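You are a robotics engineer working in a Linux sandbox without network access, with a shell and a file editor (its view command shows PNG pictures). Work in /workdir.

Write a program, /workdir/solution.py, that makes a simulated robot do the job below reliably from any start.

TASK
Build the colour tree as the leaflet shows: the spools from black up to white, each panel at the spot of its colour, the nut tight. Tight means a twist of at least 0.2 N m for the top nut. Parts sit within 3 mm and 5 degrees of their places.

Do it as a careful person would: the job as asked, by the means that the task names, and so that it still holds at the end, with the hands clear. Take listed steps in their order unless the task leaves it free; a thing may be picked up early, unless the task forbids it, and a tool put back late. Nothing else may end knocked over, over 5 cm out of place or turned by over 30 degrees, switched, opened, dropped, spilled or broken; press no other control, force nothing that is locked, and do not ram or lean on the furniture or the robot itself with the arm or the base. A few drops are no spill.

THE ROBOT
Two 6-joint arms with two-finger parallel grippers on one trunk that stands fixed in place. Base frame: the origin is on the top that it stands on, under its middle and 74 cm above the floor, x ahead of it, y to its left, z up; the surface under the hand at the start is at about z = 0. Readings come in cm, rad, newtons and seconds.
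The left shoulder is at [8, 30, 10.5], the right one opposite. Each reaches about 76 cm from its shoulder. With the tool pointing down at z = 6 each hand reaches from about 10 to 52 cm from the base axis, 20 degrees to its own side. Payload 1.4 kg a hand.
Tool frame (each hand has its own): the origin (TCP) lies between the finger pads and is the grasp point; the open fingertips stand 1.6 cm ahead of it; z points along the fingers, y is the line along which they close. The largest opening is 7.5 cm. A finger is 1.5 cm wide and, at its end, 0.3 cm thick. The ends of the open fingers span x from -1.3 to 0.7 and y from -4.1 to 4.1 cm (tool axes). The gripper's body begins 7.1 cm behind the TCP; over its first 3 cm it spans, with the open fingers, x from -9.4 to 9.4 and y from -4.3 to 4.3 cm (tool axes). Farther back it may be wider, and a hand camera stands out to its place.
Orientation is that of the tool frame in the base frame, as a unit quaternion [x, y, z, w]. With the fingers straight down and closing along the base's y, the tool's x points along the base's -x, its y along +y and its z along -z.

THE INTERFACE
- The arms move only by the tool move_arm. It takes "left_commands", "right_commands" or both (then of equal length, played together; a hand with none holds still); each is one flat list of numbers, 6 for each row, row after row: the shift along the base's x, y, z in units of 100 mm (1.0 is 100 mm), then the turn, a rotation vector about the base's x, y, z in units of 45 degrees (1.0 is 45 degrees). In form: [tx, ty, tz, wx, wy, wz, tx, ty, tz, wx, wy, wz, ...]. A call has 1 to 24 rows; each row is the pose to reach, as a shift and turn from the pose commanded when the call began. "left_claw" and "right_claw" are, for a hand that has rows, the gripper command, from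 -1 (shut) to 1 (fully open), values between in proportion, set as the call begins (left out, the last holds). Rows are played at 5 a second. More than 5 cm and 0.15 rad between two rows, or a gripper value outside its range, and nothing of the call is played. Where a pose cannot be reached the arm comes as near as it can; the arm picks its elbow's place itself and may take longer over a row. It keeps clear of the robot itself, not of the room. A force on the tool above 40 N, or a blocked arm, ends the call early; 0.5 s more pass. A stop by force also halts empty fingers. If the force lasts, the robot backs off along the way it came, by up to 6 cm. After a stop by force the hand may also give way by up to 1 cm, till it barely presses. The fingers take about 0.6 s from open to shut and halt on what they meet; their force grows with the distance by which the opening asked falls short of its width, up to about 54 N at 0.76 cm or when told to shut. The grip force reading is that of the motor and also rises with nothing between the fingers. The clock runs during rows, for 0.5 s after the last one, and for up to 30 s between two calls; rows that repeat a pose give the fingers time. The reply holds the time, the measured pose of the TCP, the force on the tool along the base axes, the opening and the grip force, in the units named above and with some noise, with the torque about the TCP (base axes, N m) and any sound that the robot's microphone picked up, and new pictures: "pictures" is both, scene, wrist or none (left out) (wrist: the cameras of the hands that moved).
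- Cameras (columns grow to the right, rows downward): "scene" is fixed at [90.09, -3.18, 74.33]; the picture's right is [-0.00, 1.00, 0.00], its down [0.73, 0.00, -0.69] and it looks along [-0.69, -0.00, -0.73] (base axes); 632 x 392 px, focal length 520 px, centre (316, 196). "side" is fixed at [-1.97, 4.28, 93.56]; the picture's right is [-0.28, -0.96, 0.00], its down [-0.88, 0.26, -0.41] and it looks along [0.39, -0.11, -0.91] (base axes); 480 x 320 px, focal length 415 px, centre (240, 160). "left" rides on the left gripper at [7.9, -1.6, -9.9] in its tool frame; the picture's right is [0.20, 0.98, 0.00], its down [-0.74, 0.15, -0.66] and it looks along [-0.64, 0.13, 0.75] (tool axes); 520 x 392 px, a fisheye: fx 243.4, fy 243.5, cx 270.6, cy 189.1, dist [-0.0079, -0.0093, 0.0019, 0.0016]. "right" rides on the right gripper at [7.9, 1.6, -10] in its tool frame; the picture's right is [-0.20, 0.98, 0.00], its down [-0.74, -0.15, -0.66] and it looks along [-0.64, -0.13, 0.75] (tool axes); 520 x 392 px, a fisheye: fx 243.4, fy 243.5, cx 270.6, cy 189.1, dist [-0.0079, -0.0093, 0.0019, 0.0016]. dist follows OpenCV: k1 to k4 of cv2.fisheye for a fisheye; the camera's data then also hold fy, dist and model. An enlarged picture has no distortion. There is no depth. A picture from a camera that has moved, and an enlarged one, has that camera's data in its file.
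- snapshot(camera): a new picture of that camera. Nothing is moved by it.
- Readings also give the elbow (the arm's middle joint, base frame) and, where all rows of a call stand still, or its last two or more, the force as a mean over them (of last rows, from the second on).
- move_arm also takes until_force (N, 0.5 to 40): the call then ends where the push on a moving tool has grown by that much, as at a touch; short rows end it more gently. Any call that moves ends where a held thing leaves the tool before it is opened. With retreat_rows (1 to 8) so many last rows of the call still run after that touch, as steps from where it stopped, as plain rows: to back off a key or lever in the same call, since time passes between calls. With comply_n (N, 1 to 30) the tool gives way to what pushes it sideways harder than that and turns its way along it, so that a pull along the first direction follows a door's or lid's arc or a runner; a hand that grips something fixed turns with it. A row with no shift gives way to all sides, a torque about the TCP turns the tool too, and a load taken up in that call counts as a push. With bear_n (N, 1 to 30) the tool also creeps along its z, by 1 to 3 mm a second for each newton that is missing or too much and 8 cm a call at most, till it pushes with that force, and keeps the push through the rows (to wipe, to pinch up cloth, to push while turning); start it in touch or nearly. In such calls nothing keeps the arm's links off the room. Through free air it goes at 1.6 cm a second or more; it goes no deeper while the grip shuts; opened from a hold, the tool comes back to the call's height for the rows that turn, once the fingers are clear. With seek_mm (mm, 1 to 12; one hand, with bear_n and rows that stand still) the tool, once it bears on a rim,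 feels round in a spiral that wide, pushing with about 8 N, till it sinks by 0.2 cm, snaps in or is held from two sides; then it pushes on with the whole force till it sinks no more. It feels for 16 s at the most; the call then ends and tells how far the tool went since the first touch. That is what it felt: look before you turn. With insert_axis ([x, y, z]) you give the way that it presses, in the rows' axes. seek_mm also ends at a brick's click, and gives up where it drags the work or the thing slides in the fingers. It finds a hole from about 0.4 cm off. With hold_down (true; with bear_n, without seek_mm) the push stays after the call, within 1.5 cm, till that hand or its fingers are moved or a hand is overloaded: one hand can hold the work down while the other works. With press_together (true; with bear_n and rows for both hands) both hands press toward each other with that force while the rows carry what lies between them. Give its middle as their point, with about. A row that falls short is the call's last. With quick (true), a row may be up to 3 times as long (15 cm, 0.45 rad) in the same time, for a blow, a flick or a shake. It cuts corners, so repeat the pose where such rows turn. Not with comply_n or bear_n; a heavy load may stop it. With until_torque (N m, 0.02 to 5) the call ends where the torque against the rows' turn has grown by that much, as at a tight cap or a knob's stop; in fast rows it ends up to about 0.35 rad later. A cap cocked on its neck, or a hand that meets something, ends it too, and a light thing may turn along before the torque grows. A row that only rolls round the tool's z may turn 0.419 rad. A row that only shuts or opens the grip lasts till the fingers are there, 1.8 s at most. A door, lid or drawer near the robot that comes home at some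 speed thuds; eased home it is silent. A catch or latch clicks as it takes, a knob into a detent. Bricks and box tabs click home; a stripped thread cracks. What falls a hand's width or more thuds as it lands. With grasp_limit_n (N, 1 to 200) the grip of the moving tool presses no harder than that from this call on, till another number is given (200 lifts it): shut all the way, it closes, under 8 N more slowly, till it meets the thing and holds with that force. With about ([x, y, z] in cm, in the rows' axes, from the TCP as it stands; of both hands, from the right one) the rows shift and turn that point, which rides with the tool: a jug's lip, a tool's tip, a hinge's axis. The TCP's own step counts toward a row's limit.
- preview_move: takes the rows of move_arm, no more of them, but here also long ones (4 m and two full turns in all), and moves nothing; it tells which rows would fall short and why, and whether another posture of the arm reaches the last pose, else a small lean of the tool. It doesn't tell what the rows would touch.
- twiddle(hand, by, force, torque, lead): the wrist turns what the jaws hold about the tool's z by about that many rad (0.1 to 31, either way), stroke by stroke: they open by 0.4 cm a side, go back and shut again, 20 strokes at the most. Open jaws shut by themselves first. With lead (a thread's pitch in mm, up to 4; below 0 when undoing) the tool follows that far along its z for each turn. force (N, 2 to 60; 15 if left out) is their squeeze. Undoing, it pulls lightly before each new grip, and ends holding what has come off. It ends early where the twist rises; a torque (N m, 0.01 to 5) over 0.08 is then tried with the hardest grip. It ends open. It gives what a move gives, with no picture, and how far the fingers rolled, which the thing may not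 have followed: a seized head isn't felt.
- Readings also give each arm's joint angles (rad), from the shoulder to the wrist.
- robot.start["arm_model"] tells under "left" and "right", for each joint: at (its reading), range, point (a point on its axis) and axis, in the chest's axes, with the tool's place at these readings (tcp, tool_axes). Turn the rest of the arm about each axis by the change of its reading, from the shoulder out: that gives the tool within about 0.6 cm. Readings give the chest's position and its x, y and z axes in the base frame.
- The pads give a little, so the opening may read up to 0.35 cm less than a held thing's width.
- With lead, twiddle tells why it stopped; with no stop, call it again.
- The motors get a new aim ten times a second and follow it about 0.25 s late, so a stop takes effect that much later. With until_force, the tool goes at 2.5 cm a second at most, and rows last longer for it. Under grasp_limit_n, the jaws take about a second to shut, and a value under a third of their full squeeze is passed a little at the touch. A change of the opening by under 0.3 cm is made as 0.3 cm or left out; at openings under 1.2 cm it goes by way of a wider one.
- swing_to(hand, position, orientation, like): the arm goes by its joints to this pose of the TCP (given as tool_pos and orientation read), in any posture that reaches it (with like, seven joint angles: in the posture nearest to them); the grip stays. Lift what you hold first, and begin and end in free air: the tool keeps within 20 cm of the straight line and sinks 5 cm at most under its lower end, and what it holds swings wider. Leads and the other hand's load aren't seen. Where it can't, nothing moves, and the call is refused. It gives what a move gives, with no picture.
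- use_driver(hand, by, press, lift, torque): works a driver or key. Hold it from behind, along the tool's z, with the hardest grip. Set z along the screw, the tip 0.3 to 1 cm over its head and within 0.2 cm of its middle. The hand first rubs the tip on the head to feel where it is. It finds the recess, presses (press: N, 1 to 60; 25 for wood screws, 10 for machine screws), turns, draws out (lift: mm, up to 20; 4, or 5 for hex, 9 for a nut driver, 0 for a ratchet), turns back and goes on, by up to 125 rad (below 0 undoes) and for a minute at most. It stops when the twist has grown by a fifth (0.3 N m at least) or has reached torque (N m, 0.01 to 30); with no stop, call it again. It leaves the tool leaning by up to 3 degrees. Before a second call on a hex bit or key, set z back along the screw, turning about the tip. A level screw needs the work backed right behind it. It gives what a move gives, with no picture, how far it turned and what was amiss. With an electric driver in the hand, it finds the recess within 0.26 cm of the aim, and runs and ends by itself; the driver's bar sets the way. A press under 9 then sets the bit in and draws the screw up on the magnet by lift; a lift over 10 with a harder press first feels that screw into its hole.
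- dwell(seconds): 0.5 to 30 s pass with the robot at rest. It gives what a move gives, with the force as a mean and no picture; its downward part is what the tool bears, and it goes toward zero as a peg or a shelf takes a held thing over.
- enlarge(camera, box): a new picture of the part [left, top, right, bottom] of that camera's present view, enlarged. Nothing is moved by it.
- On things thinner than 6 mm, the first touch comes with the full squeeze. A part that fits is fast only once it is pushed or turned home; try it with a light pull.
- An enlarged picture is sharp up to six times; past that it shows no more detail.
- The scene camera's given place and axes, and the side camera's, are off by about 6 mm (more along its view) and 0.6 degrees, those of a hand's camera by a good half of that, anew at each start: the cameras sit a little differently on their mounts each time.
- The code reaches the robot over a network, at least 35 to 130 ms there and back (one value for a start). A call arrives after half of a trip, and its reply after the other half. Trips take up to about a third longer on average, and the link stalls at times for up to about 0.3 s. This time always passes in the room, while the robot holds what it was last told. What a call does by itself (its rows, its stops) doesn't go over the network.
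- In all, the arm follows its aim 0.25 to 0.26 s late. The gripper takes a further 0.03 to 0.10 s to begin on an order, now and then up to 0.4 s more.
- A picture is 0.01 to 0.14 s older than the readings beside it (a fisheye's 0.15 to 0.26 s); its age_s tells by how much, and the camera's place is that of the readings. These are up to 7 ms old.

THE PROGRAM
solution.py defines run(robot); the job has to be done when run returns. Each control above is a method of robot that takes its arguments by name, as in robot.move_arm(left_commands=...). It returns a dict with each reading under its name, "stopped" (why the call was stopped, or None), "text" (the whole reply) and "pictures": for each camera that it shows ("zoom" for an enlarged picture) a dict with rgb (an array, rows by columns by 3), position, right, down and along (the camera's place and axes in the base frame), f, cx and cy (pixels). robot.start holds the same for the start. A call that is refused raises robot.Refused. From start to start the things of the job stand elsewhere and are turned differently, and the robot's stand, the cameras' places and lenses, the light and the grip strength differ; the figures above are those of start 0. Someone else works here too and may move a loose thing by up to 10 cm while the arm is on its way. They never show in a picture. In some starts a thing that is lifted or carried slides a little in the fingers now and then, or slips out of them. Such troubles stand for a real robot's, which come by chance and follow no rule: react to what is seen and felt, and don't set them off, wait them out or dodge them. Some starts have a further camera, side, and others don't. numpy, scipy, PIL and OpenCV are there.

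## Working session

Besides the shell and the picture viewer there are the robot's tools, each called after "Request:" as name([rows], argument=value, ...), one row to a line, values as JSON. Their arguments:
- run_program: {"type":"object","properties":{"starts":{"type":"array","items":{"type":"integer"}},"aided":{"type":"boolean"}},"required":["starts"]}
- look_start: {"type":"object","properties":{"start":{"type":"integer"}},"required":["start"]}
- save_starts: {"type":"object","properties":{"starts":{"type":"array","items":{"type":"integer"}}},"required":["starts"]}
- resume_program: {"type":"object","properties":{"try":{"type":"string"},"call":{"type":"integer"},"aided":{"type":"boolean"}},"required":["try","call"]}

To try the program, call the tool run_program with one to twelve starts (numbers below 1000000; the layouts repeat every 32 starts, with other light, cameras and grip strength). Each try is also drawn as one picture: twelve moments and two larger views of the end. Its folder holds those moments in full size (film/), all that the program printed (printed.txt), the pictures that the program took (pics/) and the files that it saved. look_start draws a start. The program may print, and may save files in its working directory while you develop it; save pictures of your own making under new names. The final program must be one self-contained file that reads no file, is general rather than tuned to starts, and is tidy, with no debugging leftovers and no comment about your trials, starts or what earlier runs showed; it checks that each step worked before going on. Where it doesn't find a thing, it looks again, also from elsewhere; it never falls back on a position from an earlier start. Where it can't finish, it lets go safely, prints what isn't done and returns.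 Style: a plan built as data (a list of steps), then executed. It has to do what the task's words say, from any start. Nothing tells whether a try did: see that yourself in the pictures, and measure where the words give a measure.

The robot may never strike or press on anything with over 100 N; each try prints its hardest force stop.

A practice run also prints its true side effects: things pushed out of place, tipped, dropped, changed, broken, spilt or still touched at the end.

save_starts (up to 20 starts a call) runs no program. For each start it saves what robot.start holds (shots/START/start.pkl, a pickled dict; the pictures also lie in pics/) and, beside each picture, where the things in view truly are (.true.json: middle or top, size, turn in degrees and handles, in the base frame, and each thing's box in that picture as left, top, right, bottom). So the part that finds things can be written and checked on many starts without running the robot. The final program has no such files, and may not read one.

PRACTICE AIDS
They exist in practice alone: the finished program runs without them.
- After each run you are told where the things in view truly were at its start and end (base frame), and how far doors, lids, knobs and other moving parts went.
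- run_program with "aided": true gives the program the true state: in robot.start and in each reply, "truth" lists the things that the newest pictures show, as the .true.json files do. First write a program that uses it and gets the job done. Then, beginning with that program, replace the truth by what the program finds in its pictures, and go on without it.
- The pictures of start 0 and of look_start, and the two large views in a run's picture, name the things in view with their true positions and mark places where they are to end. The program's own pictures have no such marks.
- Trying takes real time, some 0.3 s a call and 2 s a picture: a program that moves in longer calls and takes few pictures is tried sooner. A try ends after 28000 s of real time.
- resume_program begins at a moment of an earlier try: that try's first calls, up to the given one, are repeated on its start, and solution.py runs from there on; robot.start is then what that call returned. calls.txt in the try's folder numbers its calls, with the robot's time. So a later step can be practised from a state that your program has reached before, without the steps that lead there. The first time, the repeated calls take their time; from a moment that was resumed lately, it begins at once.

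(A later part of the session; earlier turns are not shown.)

```bash
cd /workdir && cat src/a_head.py src/b_geom.py src/c_kin.py src/d_vision.py
```

```text
"""Builds the colour tree: five spools, six panels, the top disc and the nut.

Lengths are in cm and poses are 4x4 matrices in the base frame. The heavy foot is the
reference: each hand finds its own true pose from pictures of it, and a part is steered
to its place by what the hand's camera sees of both.
"""
import collections
import contextlib
import functools
import itertools

import cv2
import numpy as np
from scipy.ndimage import maximum_filter, minimum_filter1d
from scipy.optimize import linear_sum_assignment
from scipy.spatial import ConvexHull
from scipy.spatial.transform import Rotation


# ---------------------------------------------------------------- geometry

X, Y, Z = np.eye(3)
DEG = np.pi / 180
norm = np.linalg.norm


def rx(a):
    c, s = np.cos(a), np.sin(a)
    return np.array([[1, 0, 0], [0, c, -s], [0, s, c]])


def ry(a):
    c, s = np.cos(a), np.sin(a)
    return np.array([[c, 0, s], [0, 1, 0], [-s, 0, c]])


def rz(a):
    c, s = np.cos(a), np.sin(a)
    return np.array([[c, -s, 0], [s, c, 0], [0, 0, 1]])


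def pose(p=(0, 0, 0), R=np.eye(3)):
    """A frame at p with the axes R, or a stack of such frames."""
    T = np.zeros(np.broadcast_shapes(np.shape(p)[:-1], np.shape(R)[:-2]) + (4, 4))
    T[..., :3, :3], T[..., :3, 3], T[..., 3, 3] = R, p, 1
    return T


def inv(T):
    return pose(-T[:3, :3].T @ T[:3, 3], T[:3, :3].T)


def at(T, points):
    """The points, given in the frame T; for a stack of frames, a stack of results."""
    origin = T[..., None, :3, 3] if T.ndim > 2 else T[:3, 3]
    return np.asarray(points, float) @ T[..., :3, :3].swapaxes(-1, -2) + origin


def unit(v):
    return v / (norm(v, axis=-1, keepdims=True) + 1e-12)


def wrap(a):
    return (a + np.pi) % (2 * np.pi) - np.pi


def heading(v):
    return np.arctan2(v[1], v[0])


def turn(w):
    return cv2.Rodrigues(np.asarray(w, float))[0]


def rotvec(R):
    return Rotation.from_matrix(R).as_rotvec()


def lean(T):
    return np.arccos(np.clip(T[2, 2], -1, 1))


def shifted(T, d):
    return pose(d) @ T


def nudged(T, d):
    """T turned about its own origin by d[:3] and shifted by d[3:]."""
    return pose(T[:3, 3] + d[3:], turn(d[:3]) @ T[:3, :3])


def gap(A, B):
    """The nudge that takes B to A."""
    return np.r_[rotvec(A[:3, :3] @ B[:3, :3].T), A[:3, 3] - B[:3, 3]]


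def between(A, B, shift, angle):
    """Evenly spaced poses after A and up to B, no farther apart than given."""
    way = gap(B, A)
    count = int(max(norm(way[3:]) / shift, norm(way[:3]) / angle)) + 1
    return np.array([nudged(A, way * k / count) for k in range(1, count + 1)])


def swung(T, w, centre):
    R = turn(w)
    return pose(centre - R @ centre, R) @ T


def doubt(T, shift=0.0, tilt=0.0, pivot=None, axes=np.eye(3)):
    """Covariance of a nudge of T: shifts along the axes, and turns about them at pivot."""
    arm = T[:3, 3] - (T[:3, 3] if pivot is None else pivot)
    turns = (axes * tilt).T
    rows = np.r_[np.c_[turns, np.cross(turns, arm)], np.c_[np.zeros((3, 3)), (axes * shift).T]]
    return rows.T @ rows + 1e-10 * np.eye(6)


def carried(cov, A, B):
    """The doubt about B that comes of a doubt about A, if the two move as one."""
    M = np.eye(6)
    M[3:, :3] = np.cross(np.eye(3), B[:3, 3] - A[:3, 3]).T
    return M @ cov @ M.T


BEVELS = unit(np.array([d for d in itertools.product((-1, 0, 1), repeat=3) if 0 < np.abs(d).sum() < 3]))


class Solid:
    """A convex body, given by its corners."""

    def __init__(self, corners, planes=None):
        self.corners = np.array(corners, float)
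        if planes is None:
            normals = np.unique(np.r_[ConvexHull(self.corners).equations[:, :3], BEVELS].round(4), axis=0)
            planes = np.c_[normals, -(self.corners @ normals.T).max(0)]
        self.planes = planes
        self.centre = self.corners.mean(0)
        self.radius = norm(self.corners - self.centre, axis=1).max()

    def moved(self, T):
        return Solid(at(T, self.corners), self.planes @ inv(T))

    def distance(self, points):
        return (self.planes[:, :3] @ points.T + self.planes[:, 3:]).max(0)

    def hides(self, points, eye):
        rate = self.planes[:, :3] @ (eye - points).T
        rate[np.abs(rate) < 1e-9] = 1e-9
        t = -(self.planes[:, :3] @ points.T + self.planes[:, 3:]) / rate
        return np.where(rate < 0, t, 0).max(0).clip(0) < np.where(rate > 0, t, 1).min(0).clip(None, 1)


def box(low, high):
    return Solid(list(itertools.product(*zip(low, high))))


def drum(radius, z0, z1, x=0.0, y=0.0):
    return Solid([(x + radius * np.cos(a), y + radius * np.sin(a), z)
                  for a in np.arange(16) * np.pi / 8 for z in (z0, z1)])


def moved(solids, T):
    return [solid.moved(T) for solid in solids]


def hidden(points, eye, solids, slack=0.12):
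    """Which of the points lie behind any of the solids."""
    ends = points + unit(eye - points) * slack
    middle = ends.mean(0)
    spread = norm(ends - middle, axis=1).max()
    out = np.zeros(len(points), bool)
    for solid in solids:
        share = np.clip((solid.centre - eye) @ (middle - eye) / norm(middle - eye) ** 2, 0, 1)
        between = norm(eye + share * (middle - eye) - solid.centre) < solid.radius + spread
        if between and solid.distance(eye[None])[0] > 1.5:
            out |= solid.hides(ends, eye)
    return out


def clearance(points, radii, solids, enough=4.0):
    """For each set of balls (..., n, 3), its least distance from the solids."""
    flat = points.reshape(-1, 3)
    radii = np.broadcast_to(radii, points.shape[:-1]).ravel()
    least = np.full(len(flat), enough)
    low, high = flat.min(0), flat.max(0)
    for solid in solids:
        reach = solid.radius + enough
        if norm(solid.centre - solid.centre.clip(low, high)) < reach + radii.max():
            d = flat - solid.centre
            near = np.flatnonzero(np.einsum('ij,ij->i', d, d) < (reach + radii) ** 2)
            least[near] = np.minimum(least[near], solid.distance(flat[near]) - radii[near])
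    return least.reshape(points.shape[:-1]).min(-1)


# ---------------------------------------------------------------- the parts

COLOURS = ('red', 'orange', 'yellow', 'green', 'blue', 'purple')
# Each colour's hue, how far that may vary, and the least strength that it has on a panel.
TINT = dict(red=(6, 13, 0.38), orange=(22, 12, 0.53), yellow=(43, 14, 0.48),
            green=(122, 40, 0.24), blue=(218, 30, 0.3), purple=(285, 42, 0.16))
CELLS = dict(red=(3, 5, 5, 3, 2), orange=(3, 3, 5, 5, 3), yellow=(3, 3, 3, 4, 5),
             green=(3, 4, 5, 4, 2), blue=(4, 5, 4, 3, 2), purple=(5, 4, 3, 3, 2))
CELL_W, CELL_H, TAB_W, TAB_H, THICK = 1.5, 2.4, 3.5, 1.5, 0.5
# Each cell of a panel has a pale border this wide.
BORDER = 0.1
SPOOLS = ('black', 'dark grey', 'middle grey', 'light grey', 'white')
RADIUS = dict(zip(SPOOLS, (1.9, 1.775, 1.65, 1.525, 1.4)), disc=2.8, nut=1.4)
HEIGHT = dict(dict.fromkeys(SPOOLS, 2.4), disc=0.8, nut=1.7)
# The outline (radius, height) of each turned part, from the mouth of its bore below to that above.
PROFILE = {name: [(0.57, 0), (r - 0.1, 0), (r, 0.1), (r, h - 0.1), (r - 0.1, h), (0.57, h)]
           for name, r, h in zip(RADIUS, RADIUS.values(), HEIGHT.values())}
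COLLAR_R, COLLAR_H = 0.8, 0.6
PROFILE['nut'] = [(0.48, 0), (COLLAR_R, 0), (COLLAR_R, COLLAR_H), (1.33, COLLAR_H), (1.4, 0.67), (1.4, 1.63),
                  (1.33, 1.7), (0.48, 1.7)]
FOOT_R, FOOT_H, SPOT_AT, SPOT_R = 8.0, 2.6, 6.83, 0.8
SLOT_AT, SLOT_L, SLOT_W, SLOT_FLOOR = 3.91, 3.6, 0.56, 1.08
ROD_R, ROD_TOP = 0.4, 16.3
SEAT = dict(zip(HEIGHT, itertools.accumulate(HEIGHT.values(), initial=FOOT_H)))


def panel_boxes(colour):
    """A panel as boxes (low, high). Origin: middle of the tab's end; x outward, z up."""
    x0, y = -TAB_W / 2, THICK / 2
    boxes = [((x0, -y, 0), (-x0, y, TAB_H))]
    row = 0
    for cells, run in itertools.groupby(CELLS[colour]):
        top = row + len(list(run))
        boxes.append(((x0, -y, TAB_H + row * CELL_H), (x0 + cells * CELL_W, y, TAB_H + top * CELL_H)))
        row = top
    return np.array(boxes)


def panel_outline(colour):
    """The corners (x, z) of a panel, anticlockwise."""
    corners = [(-TAB_W / 2, 0)]
    for low, high in panel_boxes(colour):
        corners += [(high[0], low[2]), (high[0], high[2])]
    return np.array(corners + [(-TAB_W / 2, corners[-1][1]), (-TAB_W / 2, TAB_H)])


def slot_pose(foot, colour):
    R = rz(COLOURS.index(colour) * np.pi / 3)
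    return foot @ pose(R @ [SLOT_AT, 0, SLOT_FLOOR], R)


SHAPE = {name: [drum(RADIUS[name], 0, HEIGHT[name])] for name in RADIUS}
SHAPE.update({colour: [box(*b) for b in panel_boxes(colour)] for colour in COLOURS})
SHAPE['nut'] = [drum(COLLAR_R, 0, COLLAR_H), drum(RADIUS['nut'], COLLAR_H, HEIGHT['nut'])]
SHAPE['foot'] = [drum(FOOT_R, 0, FOOT_H), drum(ROD_R, FOOT_H, ROD_TOP)]
STAND_FLOOR = 0.6
STAND = [box((-4, -3.1, -STAND_FLOOR), (5.5, 3.1, 1.6))]


def corners(name, T):
    return at(T, np.concatenate([solid.corners for solid in SHAPE[name]]))


def middle_of(name):
    return np.array([2, 0, 7.0]) if name in COLOURS else (HEIGHT[name] + COLLAR_H * (name == 'nut')) / 2 * Z


def standing(T):
    return lean(T) < 20 * DEG


def grounded(name, R):
    """The pose of a part with the axes R that touches the table, with its middle over the origin."""
    T = pose(-R @ middle_of(name), R)
    return shifted(T, -corners(name, T)[:, 2].min() * Z)


def resting_doubt(name, T, shift):
    if name in COLOURS and standing(T):
        return doubt(T, [shift, shift, 0.1], np.radians([3, 1, 7]), axes=T[:3, :3])
    if name in COLOURS:
        return doubt(T, [shift, shift, 0.3], np.radians([4, 4, 4]), at(T, middle_of(name)))
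    return doubt(T, [shift, shift, 0.03], np.radians([0.1, 0.1, 8 if abs(T[2, 2]) < 0.5 else 0.1]), at(T, middle_of(name)))


# ---------------------------------------------------------------- the robot's shape and reach

BASES = dict(left=(6, 30, 10.5), right=(6, -30, 10.5))
UPPER_ARM, FOREARM, FOREARM_BEND, WRIST_LINK = 26.4, 25.225, 0.2402, 7.4
WRIST = np.array([-4.4, 0, -16.63])
LINKS = ((0, 0, 0), (2, 0, 0), (0, 0, UPPER_ARM), ry(-FOREARM_BEND) @ Z * FOREARM, (0, 0, WRIST_LINK), (0, 0, 0))
AXES = (2, 1, 1, 1, 0, 2)
LOW = np.array([-2.58, -1.535, 0.035, -1.535, -1.535, -2.059])
HIGH = np.array([2.58, 2.059, 3.054, 1.535, 1.535, 2.059])
LEVERS = np.array([40, 45, 38, 28, 22, 14])
FULL_OPENING, FINGERTIP = 7.5, 1.6
# Cuts through a finger in the tool frame: z, least x, greatest x, thickness.
FINGER = np.array([(-6.5, -10, 0.8, 4), (-5.3, -9, 0.8, 3.2), (-4, -6, 0.8, 2.2), (-2, -4, 0.8, 1.2),
                   (0, -2.2, 0.75, 0.6), (FINGERTIP, -0.8, 0.7, 0.3)])


def chain(base, q):
    """The frames of the six links and of the tool, for one posture or a stack of them."""
    q = np.asarray(q, float)
    frames = [base]
    for joint, (axis, link) in enumerate(zip(AXES, LINKS)):
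        a, b = (axis + 1) % 3, (axis + 2) % 3
        T = np.tile(pose(link), q.shape[:-1] + (1, 1))
        T[..., a, a] = T[..., b, b] = np.cos(q[..., joint])
        T[..., b, a] = np.sin(q[..., joint])
        T[..., a, b] = -T[..., b, a]
        frames.append(frames[-1] @ T)
    return frames[1:] + [frames[-1] @ pose(-WRIST)]


def posture(base, T):
    """The joint angles for a tool pose, or a stack of them; too far a pose gets a straight elbow."""
    T = inv(base) @ T
    R, w = T[..., :3, :3], T[..., :3, :3] @ WRIST + T[..., :3, 3]
    yaw = np.arctan2(w[..., 1], w[..., 0])
    c, s = np.cos(yaw)[..., None], np.sin(yaw)[..., None]
    ahead, beside = c * R[..., 0, :] + s * R[..., 1, :], c * R[..., 1, :] - s * R[..., 0, :]
    pitch = np.arctan2(ahead[..., 2], R[..., 2, 2])
    r = np.hypot(w[..., 0], w[..., 1]) - LINKS[1][0] - WRIST_LINK * np.sin(pitch)
    z = w[..., 2] - WRIST_LINK * np.cos(pitch)
    elbow = np.arccos(np.clip((r * r + z * z - UPPER_ARM ** 2 - FOREARM ** 2) / (2 * UPPER_ARM * FOREARM), -1, 1))
    shoulder = np.arctan2(r, z) - np.arctan2(FOREARM * np.sin(elbow), UPPER_ARM + FOREARM * np.cos(elbow))
    elbow = elbow + FOREARM_BEND
    return np.stack([yaw, shoulder, elbow, wrap(pitch - shoulder - elbow),
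                     -np.arcsin(beside[..., 2].clip(-1, 1)), np.arctan2(beside[..., 0], beside[..., 1])], -1)


def beads(a, b, radius):
    """Balls (x, y, z, radius) that fill the rod from a to b."""
    n = int(norm(np.subtract(b, a)) / (1.3 * radius)) + 2
    return np.c_[np.linspace(a, b, n), np.full(n, radius)]


@functools.lru_cache
def hand_balls(opening, camera_y):
    balls = [beads((-4.4, 0, -11), (-4.4, 0, -18), 3.2), beads((0, 0, -12), (6.5, camera_y, -11.5), 1.1),
             [(8.3, camera_y, -10.5, 2.0)]]
    balls += [beads((x, -4.2, -7.3), (x, 4.2, -7.3), 1.7) for x in (-8.2, -5.6, -3, -0.6)]
    for z in (1.3, 0.7, 0, -0.8, -1.6, -2.5, -3.6, -5.1):
        x0, x1, thick = (np.interp(z, FINGER[:, 0], FINGER[:, k]) for k in (1, 2, 3))
        r = max(0.3, thick / 2)
        for y in np.array([-0.5, 0.5]) * (opening + thick):
            balls.append(beads((x0 + r, y, z), (x1 - r, y, z), r))
    return np.concatenate(balls)


@functools.lru_cache
def hand_solids(opening, camera_y):
    solids = [Solid([(x, side * (opening / 2 + y), z) for z, x0, x1, thick in cuts
                     for x in (x0, x1) for y in (0, thick)])
              for side in (-1, 1) for cuts in (FINGER[:3], FINGER[2:])]
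    return solids + [box((-9.5, -5.5, -8.6), (0.8, 5.5, -6)), drum(3, -20, -8.6, x=-4.4),
                     box((-1.5, -1.6, -13.2), (6, 1.6, -10.8))]


@functools.lru_cache
def load_balls(name):
    if name in COLOURS:
        r = THICK / 2
        return np.concatenate([beads((x, 0, low[2] + r), (x, 0, high[2] - r), 0.6) * [1, 1, 1, r / 0.6]
                               for low, high in panel_boxes(name) for x in np.linspace(low[0] + r, high[0] - r, 7)])
    rim = [(RADIUS[name] - 0.5) * rz(a) @ X for a in np.arange(12) * np.pi / 6] + [0 * X]
    return np.concatenate([beads(p + 0.4 * Z, p + (HEIGHT[name] - 0.4) * Z, 0.55) for p in rim])


CAMERA_BOX = box((-1.7, -1.7, -3), (1.7, 1.7, -0.2))
# The links as rods: frame, one end, other end, radius.
RODS = ((1, (0, 0, 13), (0, 0, UPPER_ARM), 4.5), (2, (-4, 0, 3), LINKS[3], 4.2), (3, (0, 0, 0), (-4, 0, 2), 3.8),
        (3, (-7.3, 0, WRIST_LINK), (0, 0, WRIST_LINK), 3.6))
LINK_BALLS = [(frame, beads(a, b, r)) for frame, a, b, r in RODS]
LINK_SOLIDS = [(frame, Solid([np.add(end, r * d) for end in (a, b) for d in BEVELS])) for frame, a, b, r in RODS]
TABLE = box((-60, -120, -10), (120, 120, 0))
# The space that the arms stay out of while they do not know what stands on the table: all but that at their feet.
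UNKNOWN = [box((24, -90, 0), (70, 90, 16)), *(box((0, y, 0), (24, y1, 16)) for y, y1 in ((-90, -48), (-12, 12), (48, 90))),
           box((0, -90, 0), (24, 90, 5))]
# The mast and the arms' feet.
FIXTURES = [drum(4.8, 0, 7), drum(2.6, 7, 90), *(drum(5, 0, z + 3, x, y) for x, y, z in BASES.values())]
# About where the robot's controller, going by its readings, does not let an arm go.
< truncated lines 377-479 >
... uv.reshape(-1, uv.shape[-2], 2), None, cv2.INTER_LINEAR, borderMode=cv2.BORDER_REPLICATE)
    return got.reshape(uv.shape[:-1] + got.shape[2:])


def brightness(rgb):
    return np.log(rgb.mean(-1) + 10)


def likeness(rgb, colour):
    """How much of the colour there is in each pixel, from 0 to 1."""
    hsv = cv2.cvtColor(np.float32(rgb).reshape(-1, 1, 3), cv2.COLOR_RGB2HSV).reshape(rgb.shape)
    hue, width, _ = TINT[colour]
    off = np.square(((hsv[..., 0] - hue + 180) % 360 - 180) / width)
    return hsv[..., 1] * hsv[..., 2] / (hsv[..., 2] + 12) * np.exp(-0.5 * np.square(off.clip(0, 9)))


def contrast(kind, inner, outer):
    """How well two colours suit the two sides of an edge of this kind; about 1 is good."""
    if kind in COLOURS:
        tint = likeness(inner, kind) / min(0.2, 0.6 * TINT[kind][2])
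        gain = tint - likeness(outer, kind) / min(0.2, 0.6 * TINT[kind][2])
        return np.maximum(gain, contrast('any', inner, outer).clip(0, 1) * tint.clip(0, 1) * (0.7 + gain).clip(0, 0.7))
    if kind == 'any':
        step = np.log(inner + 10) - np.log(outer + 10)
        return np.hypot(step.mean(-1), 2 * (step[..., 0] - step[..., 2])) / 0.2
    step = brightness(inner) - brightness(outer)
    return dict(spot=step / 0.4, light=step / 0.12, dark=-step / 0.2)[kind]


# ---------------------------------------------------------------- edge models
# An edge is (kind, points, tangents, outward directions), in the frame of its thing.

def line_edge(kind, a, b, outward, step=0.4):
    a, b = np.array(a, float), np.array(b, float)
    n = max(2, int(round(norm(b - a) / step)))
    P = a + (b - a) * ((np.arange(n) + 0.75) / (n + 0.5))[:, None]
    return kind, P, np.tile(unit(b - a), (n, 1)), np.tile(np.array(outward, float), (n, 1))


def ring_edge(kind, centre, radius, n, keep=None):
    a = (np.arange(n) + 0.5) * 2 * np.pi / n
    out = np.c_[np.cos(a), np.sin(a), np.zeros(n)]
    P = np.array(centre, float) + radius * out
    use = np.ones(n, bool) if keep is None else keep(P, out)
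    return kind, P[use], np.cross(Z, out)[use], out[use]


def flank_edges(eye, radius, z0, z1, step=0.3):
    """The two outlines of an upright cylinder round the z axis."""
    half = np.arccos(min(1, radius / norm(eye[:2])))
    outs = [rz(heading(eye) + side * half) @ X for side in (-1, 1)]
    return [line_edge('any', o * radius + z0 * Z, o * radius + z1 * Z, o, step) for o in outs]


def slot_edges(middle, R, width):
    u, v = R[:, :2].T
    along, across = u * SLOT_L / 2, v * width / 2
    return [edge for s in (-1, 1) for edge in (
        line_edge('dark', middle - along + s * across, middle + along + s * across, s * v),
        line_edge('dark', middle + s * along - across / 2, middle + s * along + across / 2, s * u))]


def foot_edges(eye, filled):
    """The foot with its spots, its open slots and its rod."""
    edges = [ring_edge('any', FOOT_H * Z, FOOT_R - 0.08, 60, lambda P, o: ((eye - P) * o).sum(1) < -4),
             ring_edge('dark', 0.1 * Z, FOOT_R, 40, lambda P, o: ((eye - P) * o).sum(1) > 2),
             ring_edge('any', ROD_TOP * Z, 0.3, 12),
             *flank_edges(eye, ROD_R, FOOT_H + 0.3, ROD_TOP - 1.4, 0.4),
             *flank_edges(eye, ROD_R - 0.03, ROD_TOP - 1.3, ROD_TOP - 0.3, 0.2)]
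    for k, colour in enumerate(COLOURS):
        R = rz(k * np.pi / 3)
        edges.append(ring_edge('spot', R @ (SPOT_AT, 0, FOOT_H + 0.02), SPOT_R, 16))
        edges += [] if colour in filled else slot_edges(R @ (SLOT_AT, 0, FOOT_H), R, SLOT_W)
    return edges


def panel_edges(colour, eye):
    """The outline of a panel as seen from eye, and the pale lines between its cells."""
    near = np.sign(eye[1]) * THICK / 2 * Y
    face_seen = abs(eye[1]) > THICK / 2
    corners = np.insert(panel_outline(colour), 1, 0, axis=1)
    sides = list(zip(corners, np.roll(corners, -1, 0)))
    normals = [np.cross(Y, unit(b - a)) for a, b in sides]
    seen = [(eye - a) @ n > 0 for (a, _), n in zip(sides, normals)]
    edges = []
    for i, ((a, b), n) in enumerate(zip(sides, normals)):
        if seen[i]:
            edges.append(line_edge(colour, a - near, b - near, -unit(near) + n))
        if seen[i] != face_seen:
            inset = near - n * BORDER * (face_seen and min(a[2], b[2]) > 0)
            edges.append(line_edge(colour, a + inset, b + inset, unit(near) + n))
        if seen[i] != seen[i - 1]:
            edges.append(line_edge(colour, a - 0.8 * near, a + 0.8 * near, n + normals[i - 1], 0.13))
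    if face_seen:
        cells, x0 = CELLS[colour], -TAB_W / 2
        for row in range(1, 5):
            a = np.array([x0, 0, TAB_H + row * CELL_H]) + near
            edges.append(line_edge('line', a + 0.2 * X, a + (min(cells[row - 1:row + 1]) * CELL_W - 0.2) * X, Z, 0.6))
        if abs(unit(eye - 7 * Z)[1]) > 0.3:
            for row, col in itertools.product(range(5), range(1, 5)):
                if col < cells[row]:
                    a = np.array([x0 + col * CELL_W, 0, TAB_H + row * CELL_H]) + near
                    edges.append(line_edge('line', a + 0.3 * Z, a + (CELL_H - 0.3) * Z, X, 0.9))
    return edges


def round_edges(name, eye):
    """The rims of a turned part that face the eye, and its flanks."""
    profile = np.array(PROFILE[name])
    normals = np.diff(profile, axis=0)[:, ::-1] * [1, -1]
    edges = [edge for (r, z0), (r1, z1) in zip(profile, profile[1:]) if r == r1
             for edge in flank_edges(eye, r, z0, z1, min(0.3, (z1 - z0) / 4))]
    for k, (r, z) in enumerate(profile):
        def seen(P, out):
            way = unit(eye - P)
            return (np.c_[(way * out).sum(1), way[:, 2]] @ unit(normals[max(k - 1, 0):k + 1]).T > 0.03).any(1)
        edges.append(ring_edge('any', z * Z, r, int(12 * r) + 10, seen))
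    return edges


def model_of(name):
    """A thing's edges as seen from an eye in its frame, with the solids that hide its own far side."""
    if name == 'empty slot':
        return lambda eye: (slot_edges(1.6 * Z, np.eye(3), 0.62), [])
    if name in COLOURS:
        return lambda eye: (panel_edges(name, eye), SHAPE[name])
    return lambda eye: (round_edges(name, eye), SHAPE[name] if name == 'nut' else [])


def tree_model(parts):
    """The foot with the parts that are on it, given by their poses in the foot's frame."""
    solids = SHAPE['foot'] + [solid for name, T in parts.items() for solid in moved(SHAPE[name], T)]
    shown = [name for name in COLOURS if name in parts] + [name for name in RADIUS if name in parts][-1:]

    def model(eye):
        edges = foot_edges(eye, parts)
        for name in shown:
            T = parts[name]
            edges += [(kind, at(T, P), D @ T[:3, :3].T, O @ T[:3, :3].T)
                      for kind, P, D, O in model_of(name)(at(inv(T), eye))[0]]
        return edges, solids
    return model


# ---------------------------------------------------------------- fitting models to pictures

class Samples:
    """The visible edge points of a model in one view, with how a nudge moves them."""

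    def __init__(self, view, model, T, blockers):
        edges, own = model(at(inv(T), view.eye))
        kinds = np.concatenate([[e[0]] * len(e[1]) for e in edges])
        P, D, O = (np.concatenate([e[k] for e in edges]) for k in (1, 2, 3))
        P, D, O = at(T, P), D @ T[:3, :3].T, O @ T[:3, :3].T
        uv = view.pixel(P)
        use = view.holds(uv, 4) & ((P - view.eye) @ view.T[:3, 2] > 1)
        use &= np.arange(len(P)) % np.ceil(0.5 / (norm(np.cross(D, unit(P - view.eye)), axis=1) + 0.05)) == 0
        use &= ~hidden(P, view.eye, moved(own, T) + list(blockers))
        P, D, O, self.uv, self.kinds = P[use], D[use], O[use], uv[use], kinds[use]
        slope = np.stack([view.pixel(P + 0.01 * e) - self.uv for e in np.eye(3)], -1) / 0.01
        self.along = unit(np.einsum('nij,nj->ni', slope, D))
        across = self.along[:, ::-1] * [1, -1]
        scale = np.einsum('ni,nij,nj->n', across, slope, O)
        self.out = across * np.where(scale < 0, -1, 1)[:, None]
        self.half_line = (across * (scale * BORDER * (self.kinds == 'line'))[:, None])[:, None]
        self.J2 = np.concatenate([np.cross((P - T[:3, 3])[:, None], slope), slope], -1)
        self.J = np.einsum('ni,nij->nj', self.out, self.J2)
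        self.view = view

    def response(self, uv, width, blur=0.7):
        """How well the picture suits each edge if it lay at uv (points, trials, 2)."""
        step = self.out[:, None] * width + self.half_line
        inner, outer = self.view.colour(uv - step, blur), self.view.colour(uv + step, blur)
        got = np.zeros(uv.shape[:2], np.float32)
        for kind in set(self.kinds):
            k = self.kinds == kind
            if kind == 'line':
                middle = self.view.colour(uv[k], blur)
                got[k] = (np.log(middle.min(-1) + 10) - np.log(np.maximum(inner[k], outer[k]).min(-1) + 10)) / 0.15
            else:
                got[k] = contrast(kind, inner[k], outer[k])
        return got.clip(0, 1)

    def candidates(self, reach, count=3):
        """The best few edges along each point's normal: offsets in pixels, and weights."""
        s = np.arange(-reach - 1, reach + 1.1, 0.5)
        uv = self.uv[:, None] + self.out[:, None] * s[:, None]
        rgb, across = (sum(self.view.colour(middle + self.along[:, None] * k) for k in (-1.2, 0, 1.2)) / 3
                       for middle in (uv + self.half_line, uv - self.half_line))
        slope = norm(np.roll(rgb, -1, 1) - np.roll(rgb, 1, 1), axis=-1)
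        slope = np.where((self.kinds == 'line')[:, None], np.minimum(rgb, across).min(-1), slope)
        a, b, c = slope[:, 1:-3], slope[:, 2:-2], slope[:, 3:-1]
        near_best = cv2.dilate(slope, np.ones((1, 9), np.uint8))[:, 2:-2]
        uv = uv[:, 2:-2]
        weight = self.response(uv, 2.0) * ((b >= a) & (b > c)) * self.view.holds(uv) * (b / (near_best + 1e-6)) ** 2
        offset = s[2:-2] + 0.25 * (a - c) / np.minimum(a - 2 * b + c, -1e-6)
        best = np.argsort(-weight * (1 - 0.2 * np.abs(s[2:-2]) / reach), 1)[:, :count]
        return np.take_along_axis(offset, best, 1), np.take_along_axis(weight, best, 1)


class Fit:
    """A pose found in pictures: `support` is the share of its visible edges that were met."""

    def __init__(self, T, cov, met=0.0, count=0, score=-np.inf):
        self.T, self.cov, self.count, self.score = T, cov, count, score
        self.support = met / max(count, 1)
        self.good = self.support > 0.4 and count > 25


def rough_poses(view, model, T, cov, blockers, count):
    """Slides the model over the picture and returns the poses at its best few places."""
    s = Samples(view, model, T, blockers)
    if len(s.uv) < 8:
        return []
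    J = s.J2.mean(0)
    spread = J @ cov @ J.T
    reach = np.minimum(3 * np.sqrt(np.diag(spread)), 160)
    if reach.max() < 5:
        return []
    step = max(1.5, np.sqrt(reach.prod()) / 24)
    grid = np.stack(np.meshgrid(*[np.arange(-r, r + step, step) for r in reach]), -1)
    nudges = grid.reshape(-1, 2) @ (cov @ J.T @ np.linalg.inv(spread)).T
    uv = s.uv[:, None] + np.einsum('nij,kj->nki', s.J2, nudges)
    score = (s.response(uv, max(2.0, step), round(0.5 * step, 1)) * view.holds(uv)).sum(0).reshape(grid.shape[:2])
    peaks = np.flatnonzero(score >= cv2.dilate(score, np.ones((5, 5), np.uint8)))
    return [nudged(T, nudges[k]) for k in peaks[np.argsort(-score.ravel()[peaks])][:count]]


def polish(views, model, T, prior, cov, blockers, reaches):
    """Pulls the model onto the edges near it, from many slightly different beginnings."""
    info = np.linalg.inv(cov)
    rng = np.random.default_rng(0)
    for reach in reaches:
        found = [s for s in (Samples(v, model, T, blockers) for v in views) if len(s.uv)]
        if sum(len(s.uv) for s in found) < 8:
            return Fit(prior, cov)
        J = np.concatenate([s.J for s in found])
        offset, weight = map(np.concatenate, zip(*[s.candidates(reach) for s in found]))
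        home = gap(prior, T)
        wide = np.linalg.cholesky(np.linalg.inv(info + J.T @ J / len(J) * (5 / reach) ** 2))
        d = rng.standard_normal((24 if reach > 4 else 1, 6)) @ wide.T
        d[0] = 0
        for sigma in np.geomspace(max(1.0, reach / 3), 0.7, 8):
            miss = offset - (d @ J.T)[..., None]
            w = weight * np.exp(-0.5 * (miss / sigma) ** 2)
            w = w / (w.sum(-1, keepdims=True) + 0.3) * 0.3 / sigma ** 2
            H = (J.T * w.sum(-1)[:, None]) @ J + info
            d = np.linalg.solve(H, ((w * offset).sum(-1) @ J + info @ home)[..., None])[..., 0]
        met = (weight * np.exp(-0.5 * (offset - (d @ J.T)[..., None]) ** 2)).max(-1).sum(-1)
        score = met - np.einsum('ki,ij,kj->k', d - home, info, d - home)
        k = score.argmax()
        T = nudged(T, d[k])
    return Fit(T, np.linalg.inv(H[k]), met[k], len(J), score[k])


def fit(views, model, prior, cov, blockers=(), tries=3):
    """The pose near `prior` at which a model suits the views best. The widest view comes first."""
    yaw = np.sqrt(cov[2, 2])
    guesses = [nudged(prior, k * cov[2] / yaw) for k in ((0, -1, 1, -2, 2) if yaw > 5 * DEG else (0,))]
    starts = [T for guess in guesses for T in [guess, *rough_poses(views[0], model, guess, cov, blockers, tries)]]
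    best = max((polish(views[:1], model, T, prior, cov, blockers, (9, 4)) for T in starts), key=lambda f: f.score)
    return polish(views, model, best.T, prior, cov, blockers, (8, 4, 3) if len(views) > 1 else (3,))


def learned(cov, slopes, prior, found, nudge):
    """What a fit, begun with the doubt `prior`, tells of unknowns that nudge its thing by `slopes`."""
    gain = cov @ slopes.T @ np.linalg.inv(prior)
    return gain @ nudge, cov - gain @ (prior - found.cov) @ gain.T


def refine(views, model, T, cov, blur, blockers, tries=3):
    """Betters a pose T and its doubt by views whose own errors blur it. Also gives the fit."""
    found = fit(views, model, T, cov + blur, blockers, tries)
    if found.good:
        step, cov = learned(cov, np.eye(6), cov + blur, found, gap(found.T, T))
        T = nudged(T, step)
    return T, cov, found


def agree(sightings, model, T, cov, blockers):
    """Betters a pose by several cameras' (views, blur), beginning with the one that sees most of it.
    If one of them then disagrees, the others get to begin. Gives a Fit with the support of them all."""
    sightings = sorted(sightings, key=lambda s: -sum(len(Samples(view, model, T, blockers).uv) for view in s[0]))
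    results = [Fit(T, cov)]
    for first in range(len(sightings)):
        best, fits = (T, cov), []
        for views, blur in sightings[first:] + sightings[:first]:
            *best, found = refine(views, model, *best, blur, blockers)
            fits.append(found)
        results.append(Fit(*best, sum(f.support * f.count for f in fits), sum(f.count for f in fits)))
        if all(f.good or f.count < 80 for f in fits):
            break
    return max(results, key=lambda f: f.support * f.count)
```

```bash
cd /workdir && sed -n 112,150p src/c_kin.py; sed -n 1,75p src/d_vision.py
```

```text
    def link(a, b):
        n = int(np.abs((b - a) * LEVERS).sum() / 1.5) + 2
        return all(free(np.linspace(a, b, k)[1:]).all() for k in (min(n, 6), n))

    def branch(tree, index):
        return [] if index is None else branch(tree, tree[index][1]) + [tree[index][0]]

    def nearest(tree, q):
        return int(np.argmin([norm((node - q) * LEVERS) for node, _ in tree]))

    if link(start, goal):
        return [start, goal]
    trees = [(start, None)], [(goal, None)]
    for round_ in range(rounds):
        own, other = trees if round_ % 2 else trees[::-1]
        raised = own[0][0] - np.array([0, 1, rng.uniform(-1, 1), 0, 0, 0]) * rng.uniform(0.1, 0.7)
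        wish = np.clip(raised if round_ < 30 else rng.uniform(low, high), low, high)
        i = 0 if round_ < 30 else nearest(own, wish)
        way = wish - own[i][0]
        new = own[i][0] + way * min(1, rng.uniform(5, 40) / norm(way * LEVERS + 1e-9))
        if link(own[i][0], new):
            own.append((new, i))
            j = nearest(other, new)
            if link(new, other[j][0]):
                path = branch(own, len(own) - 1) + branch(other, j)[::-1]
                path = path if own is trees[0] else path[::-1]
                short = [0]
                while short[-1] < len(path) - 1:
                    i = short[-1]
                    short.append(next((k for k in range(len(path) - 1, i + 1, -1) if link(path[i], path[k])), i + 1))
                return [path[k] for k in short]
    return None

# ---------------------------------------------------------------- pictures

class View:
    """A picture with its camera. `fix` takes the camera's given pose to the believed one."""

    def __init__(self, picture, fix=np.eye(4)):
        self.rgb = np.array(picture['rgb'], np.uint8)
        u, _, v = np.linalg.svd(np.c_[picture['right'], picture['down'], picture['along']])
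        self.given = pose(picture['position'], u @ v)
        self.T = fix @ self.given
        self.f = np.array([picture['f'], picture.get('fy', picture['f'])], float)
        self.c = np.array([picture['cx'], picture['cy']]) - 0.5
        self.bend = np.r_[picture['dist'][::-1], 1] if picture.get('model') == 'fisheye' else None
        self.size = np.array(self.rgb.shape[1::-1])

    @property
    def eye(self):
        return self.T[:3, 3]

    def pixel(self, points):
        P = (np.asarray(points, float) - self.eye) @ self.T[:3, :3]
        if self.bend is None:
            return P[..., :2] / np.maximum(P[..., 2:], 1e-3) * self.f + self.c
        r = norm(P[..., :2], axis=-1, keepdims=True) + 1e-9
        a = np.arctan2(r, P[..., 2:])
        return P[..., :2] / r * a * np.polyval(self.bend, a * a) * self.f + self.c

    def ray(self, pixels):
        m = (np.asarray(pixels, float) - self.c) / self.f
        if self.bend is None:
            return unit(np.concatenate([m, np.ones_like(m[..., :1])], -1)) @ self.T[:3, :3].T
        a = d = norm(m, axis=-1, keepdims=True) + 1e-9
        for _ in range(4):
            a = d / np.polyval(self.bend, a * a)
        return np.concatenate([m / d * np.sin(a), np.cos(a)], -1) @ self.T[:3, :3].T

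    def on_level(self, pixels, z):
        d = self.ray(pixels)
        return self.eye + d * (z - self.eye[2]) / np.minimum(d[..., 2:], -1e-3)

    def holds(self, pixels, margin=2):
        inside = ((pixels > margin) & (pixels < self.size - 1 - margin)).all(-1)
        if self.bend is not None:
            inside &= norm(pixels - self.size / 2, axis=-1) < 0.485 * self.size[0]
        return inside

    def colour(self, pixels, blur=0.7):
        return sample(blurred(self, blur), pixels)


@functools.lru_cache(8)
def blurred(view, blur):
    return cv2.GaussianBlur(np.float32(view.rgb), (0, 0), blur)


def sample(image, pixels):
    uv = np.asarray(pixels, np.float32)
    got = cv2.remap(image, uv.reshape(-1, uv.shape[-2], 2), None, cv2.INTER_LINEAR, borderMode=cv2.BORDER_REPLICATE)
    return got.reshape(uv.shape[:-1] + got.shape[2:])


def brightness(rgb):
    return np.log(rgb.mean(-1) + 10)


def likeness(rgb, colour):
    """How much of the colour there is in each pixel, from 0 to 1."""
    hsv = cv2.cvtColor(np.float32(rgb).reshape(-1, 1, 3), cv2.COLOR_RGB2HSV).reshape(rgb.shape)
    hue, width, _ = TINT[colour]
    off = np.square(((hsv[..., 0] - hue + 180) % 360 - 180) / width)
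    return hsv[..., 1] * hsv[..., 2] / (hsv[..., 2] + 12) * np.exp(-0.5 * np.square(off.clip(0, 9)))


def contrast(kind, inner, outer):
```

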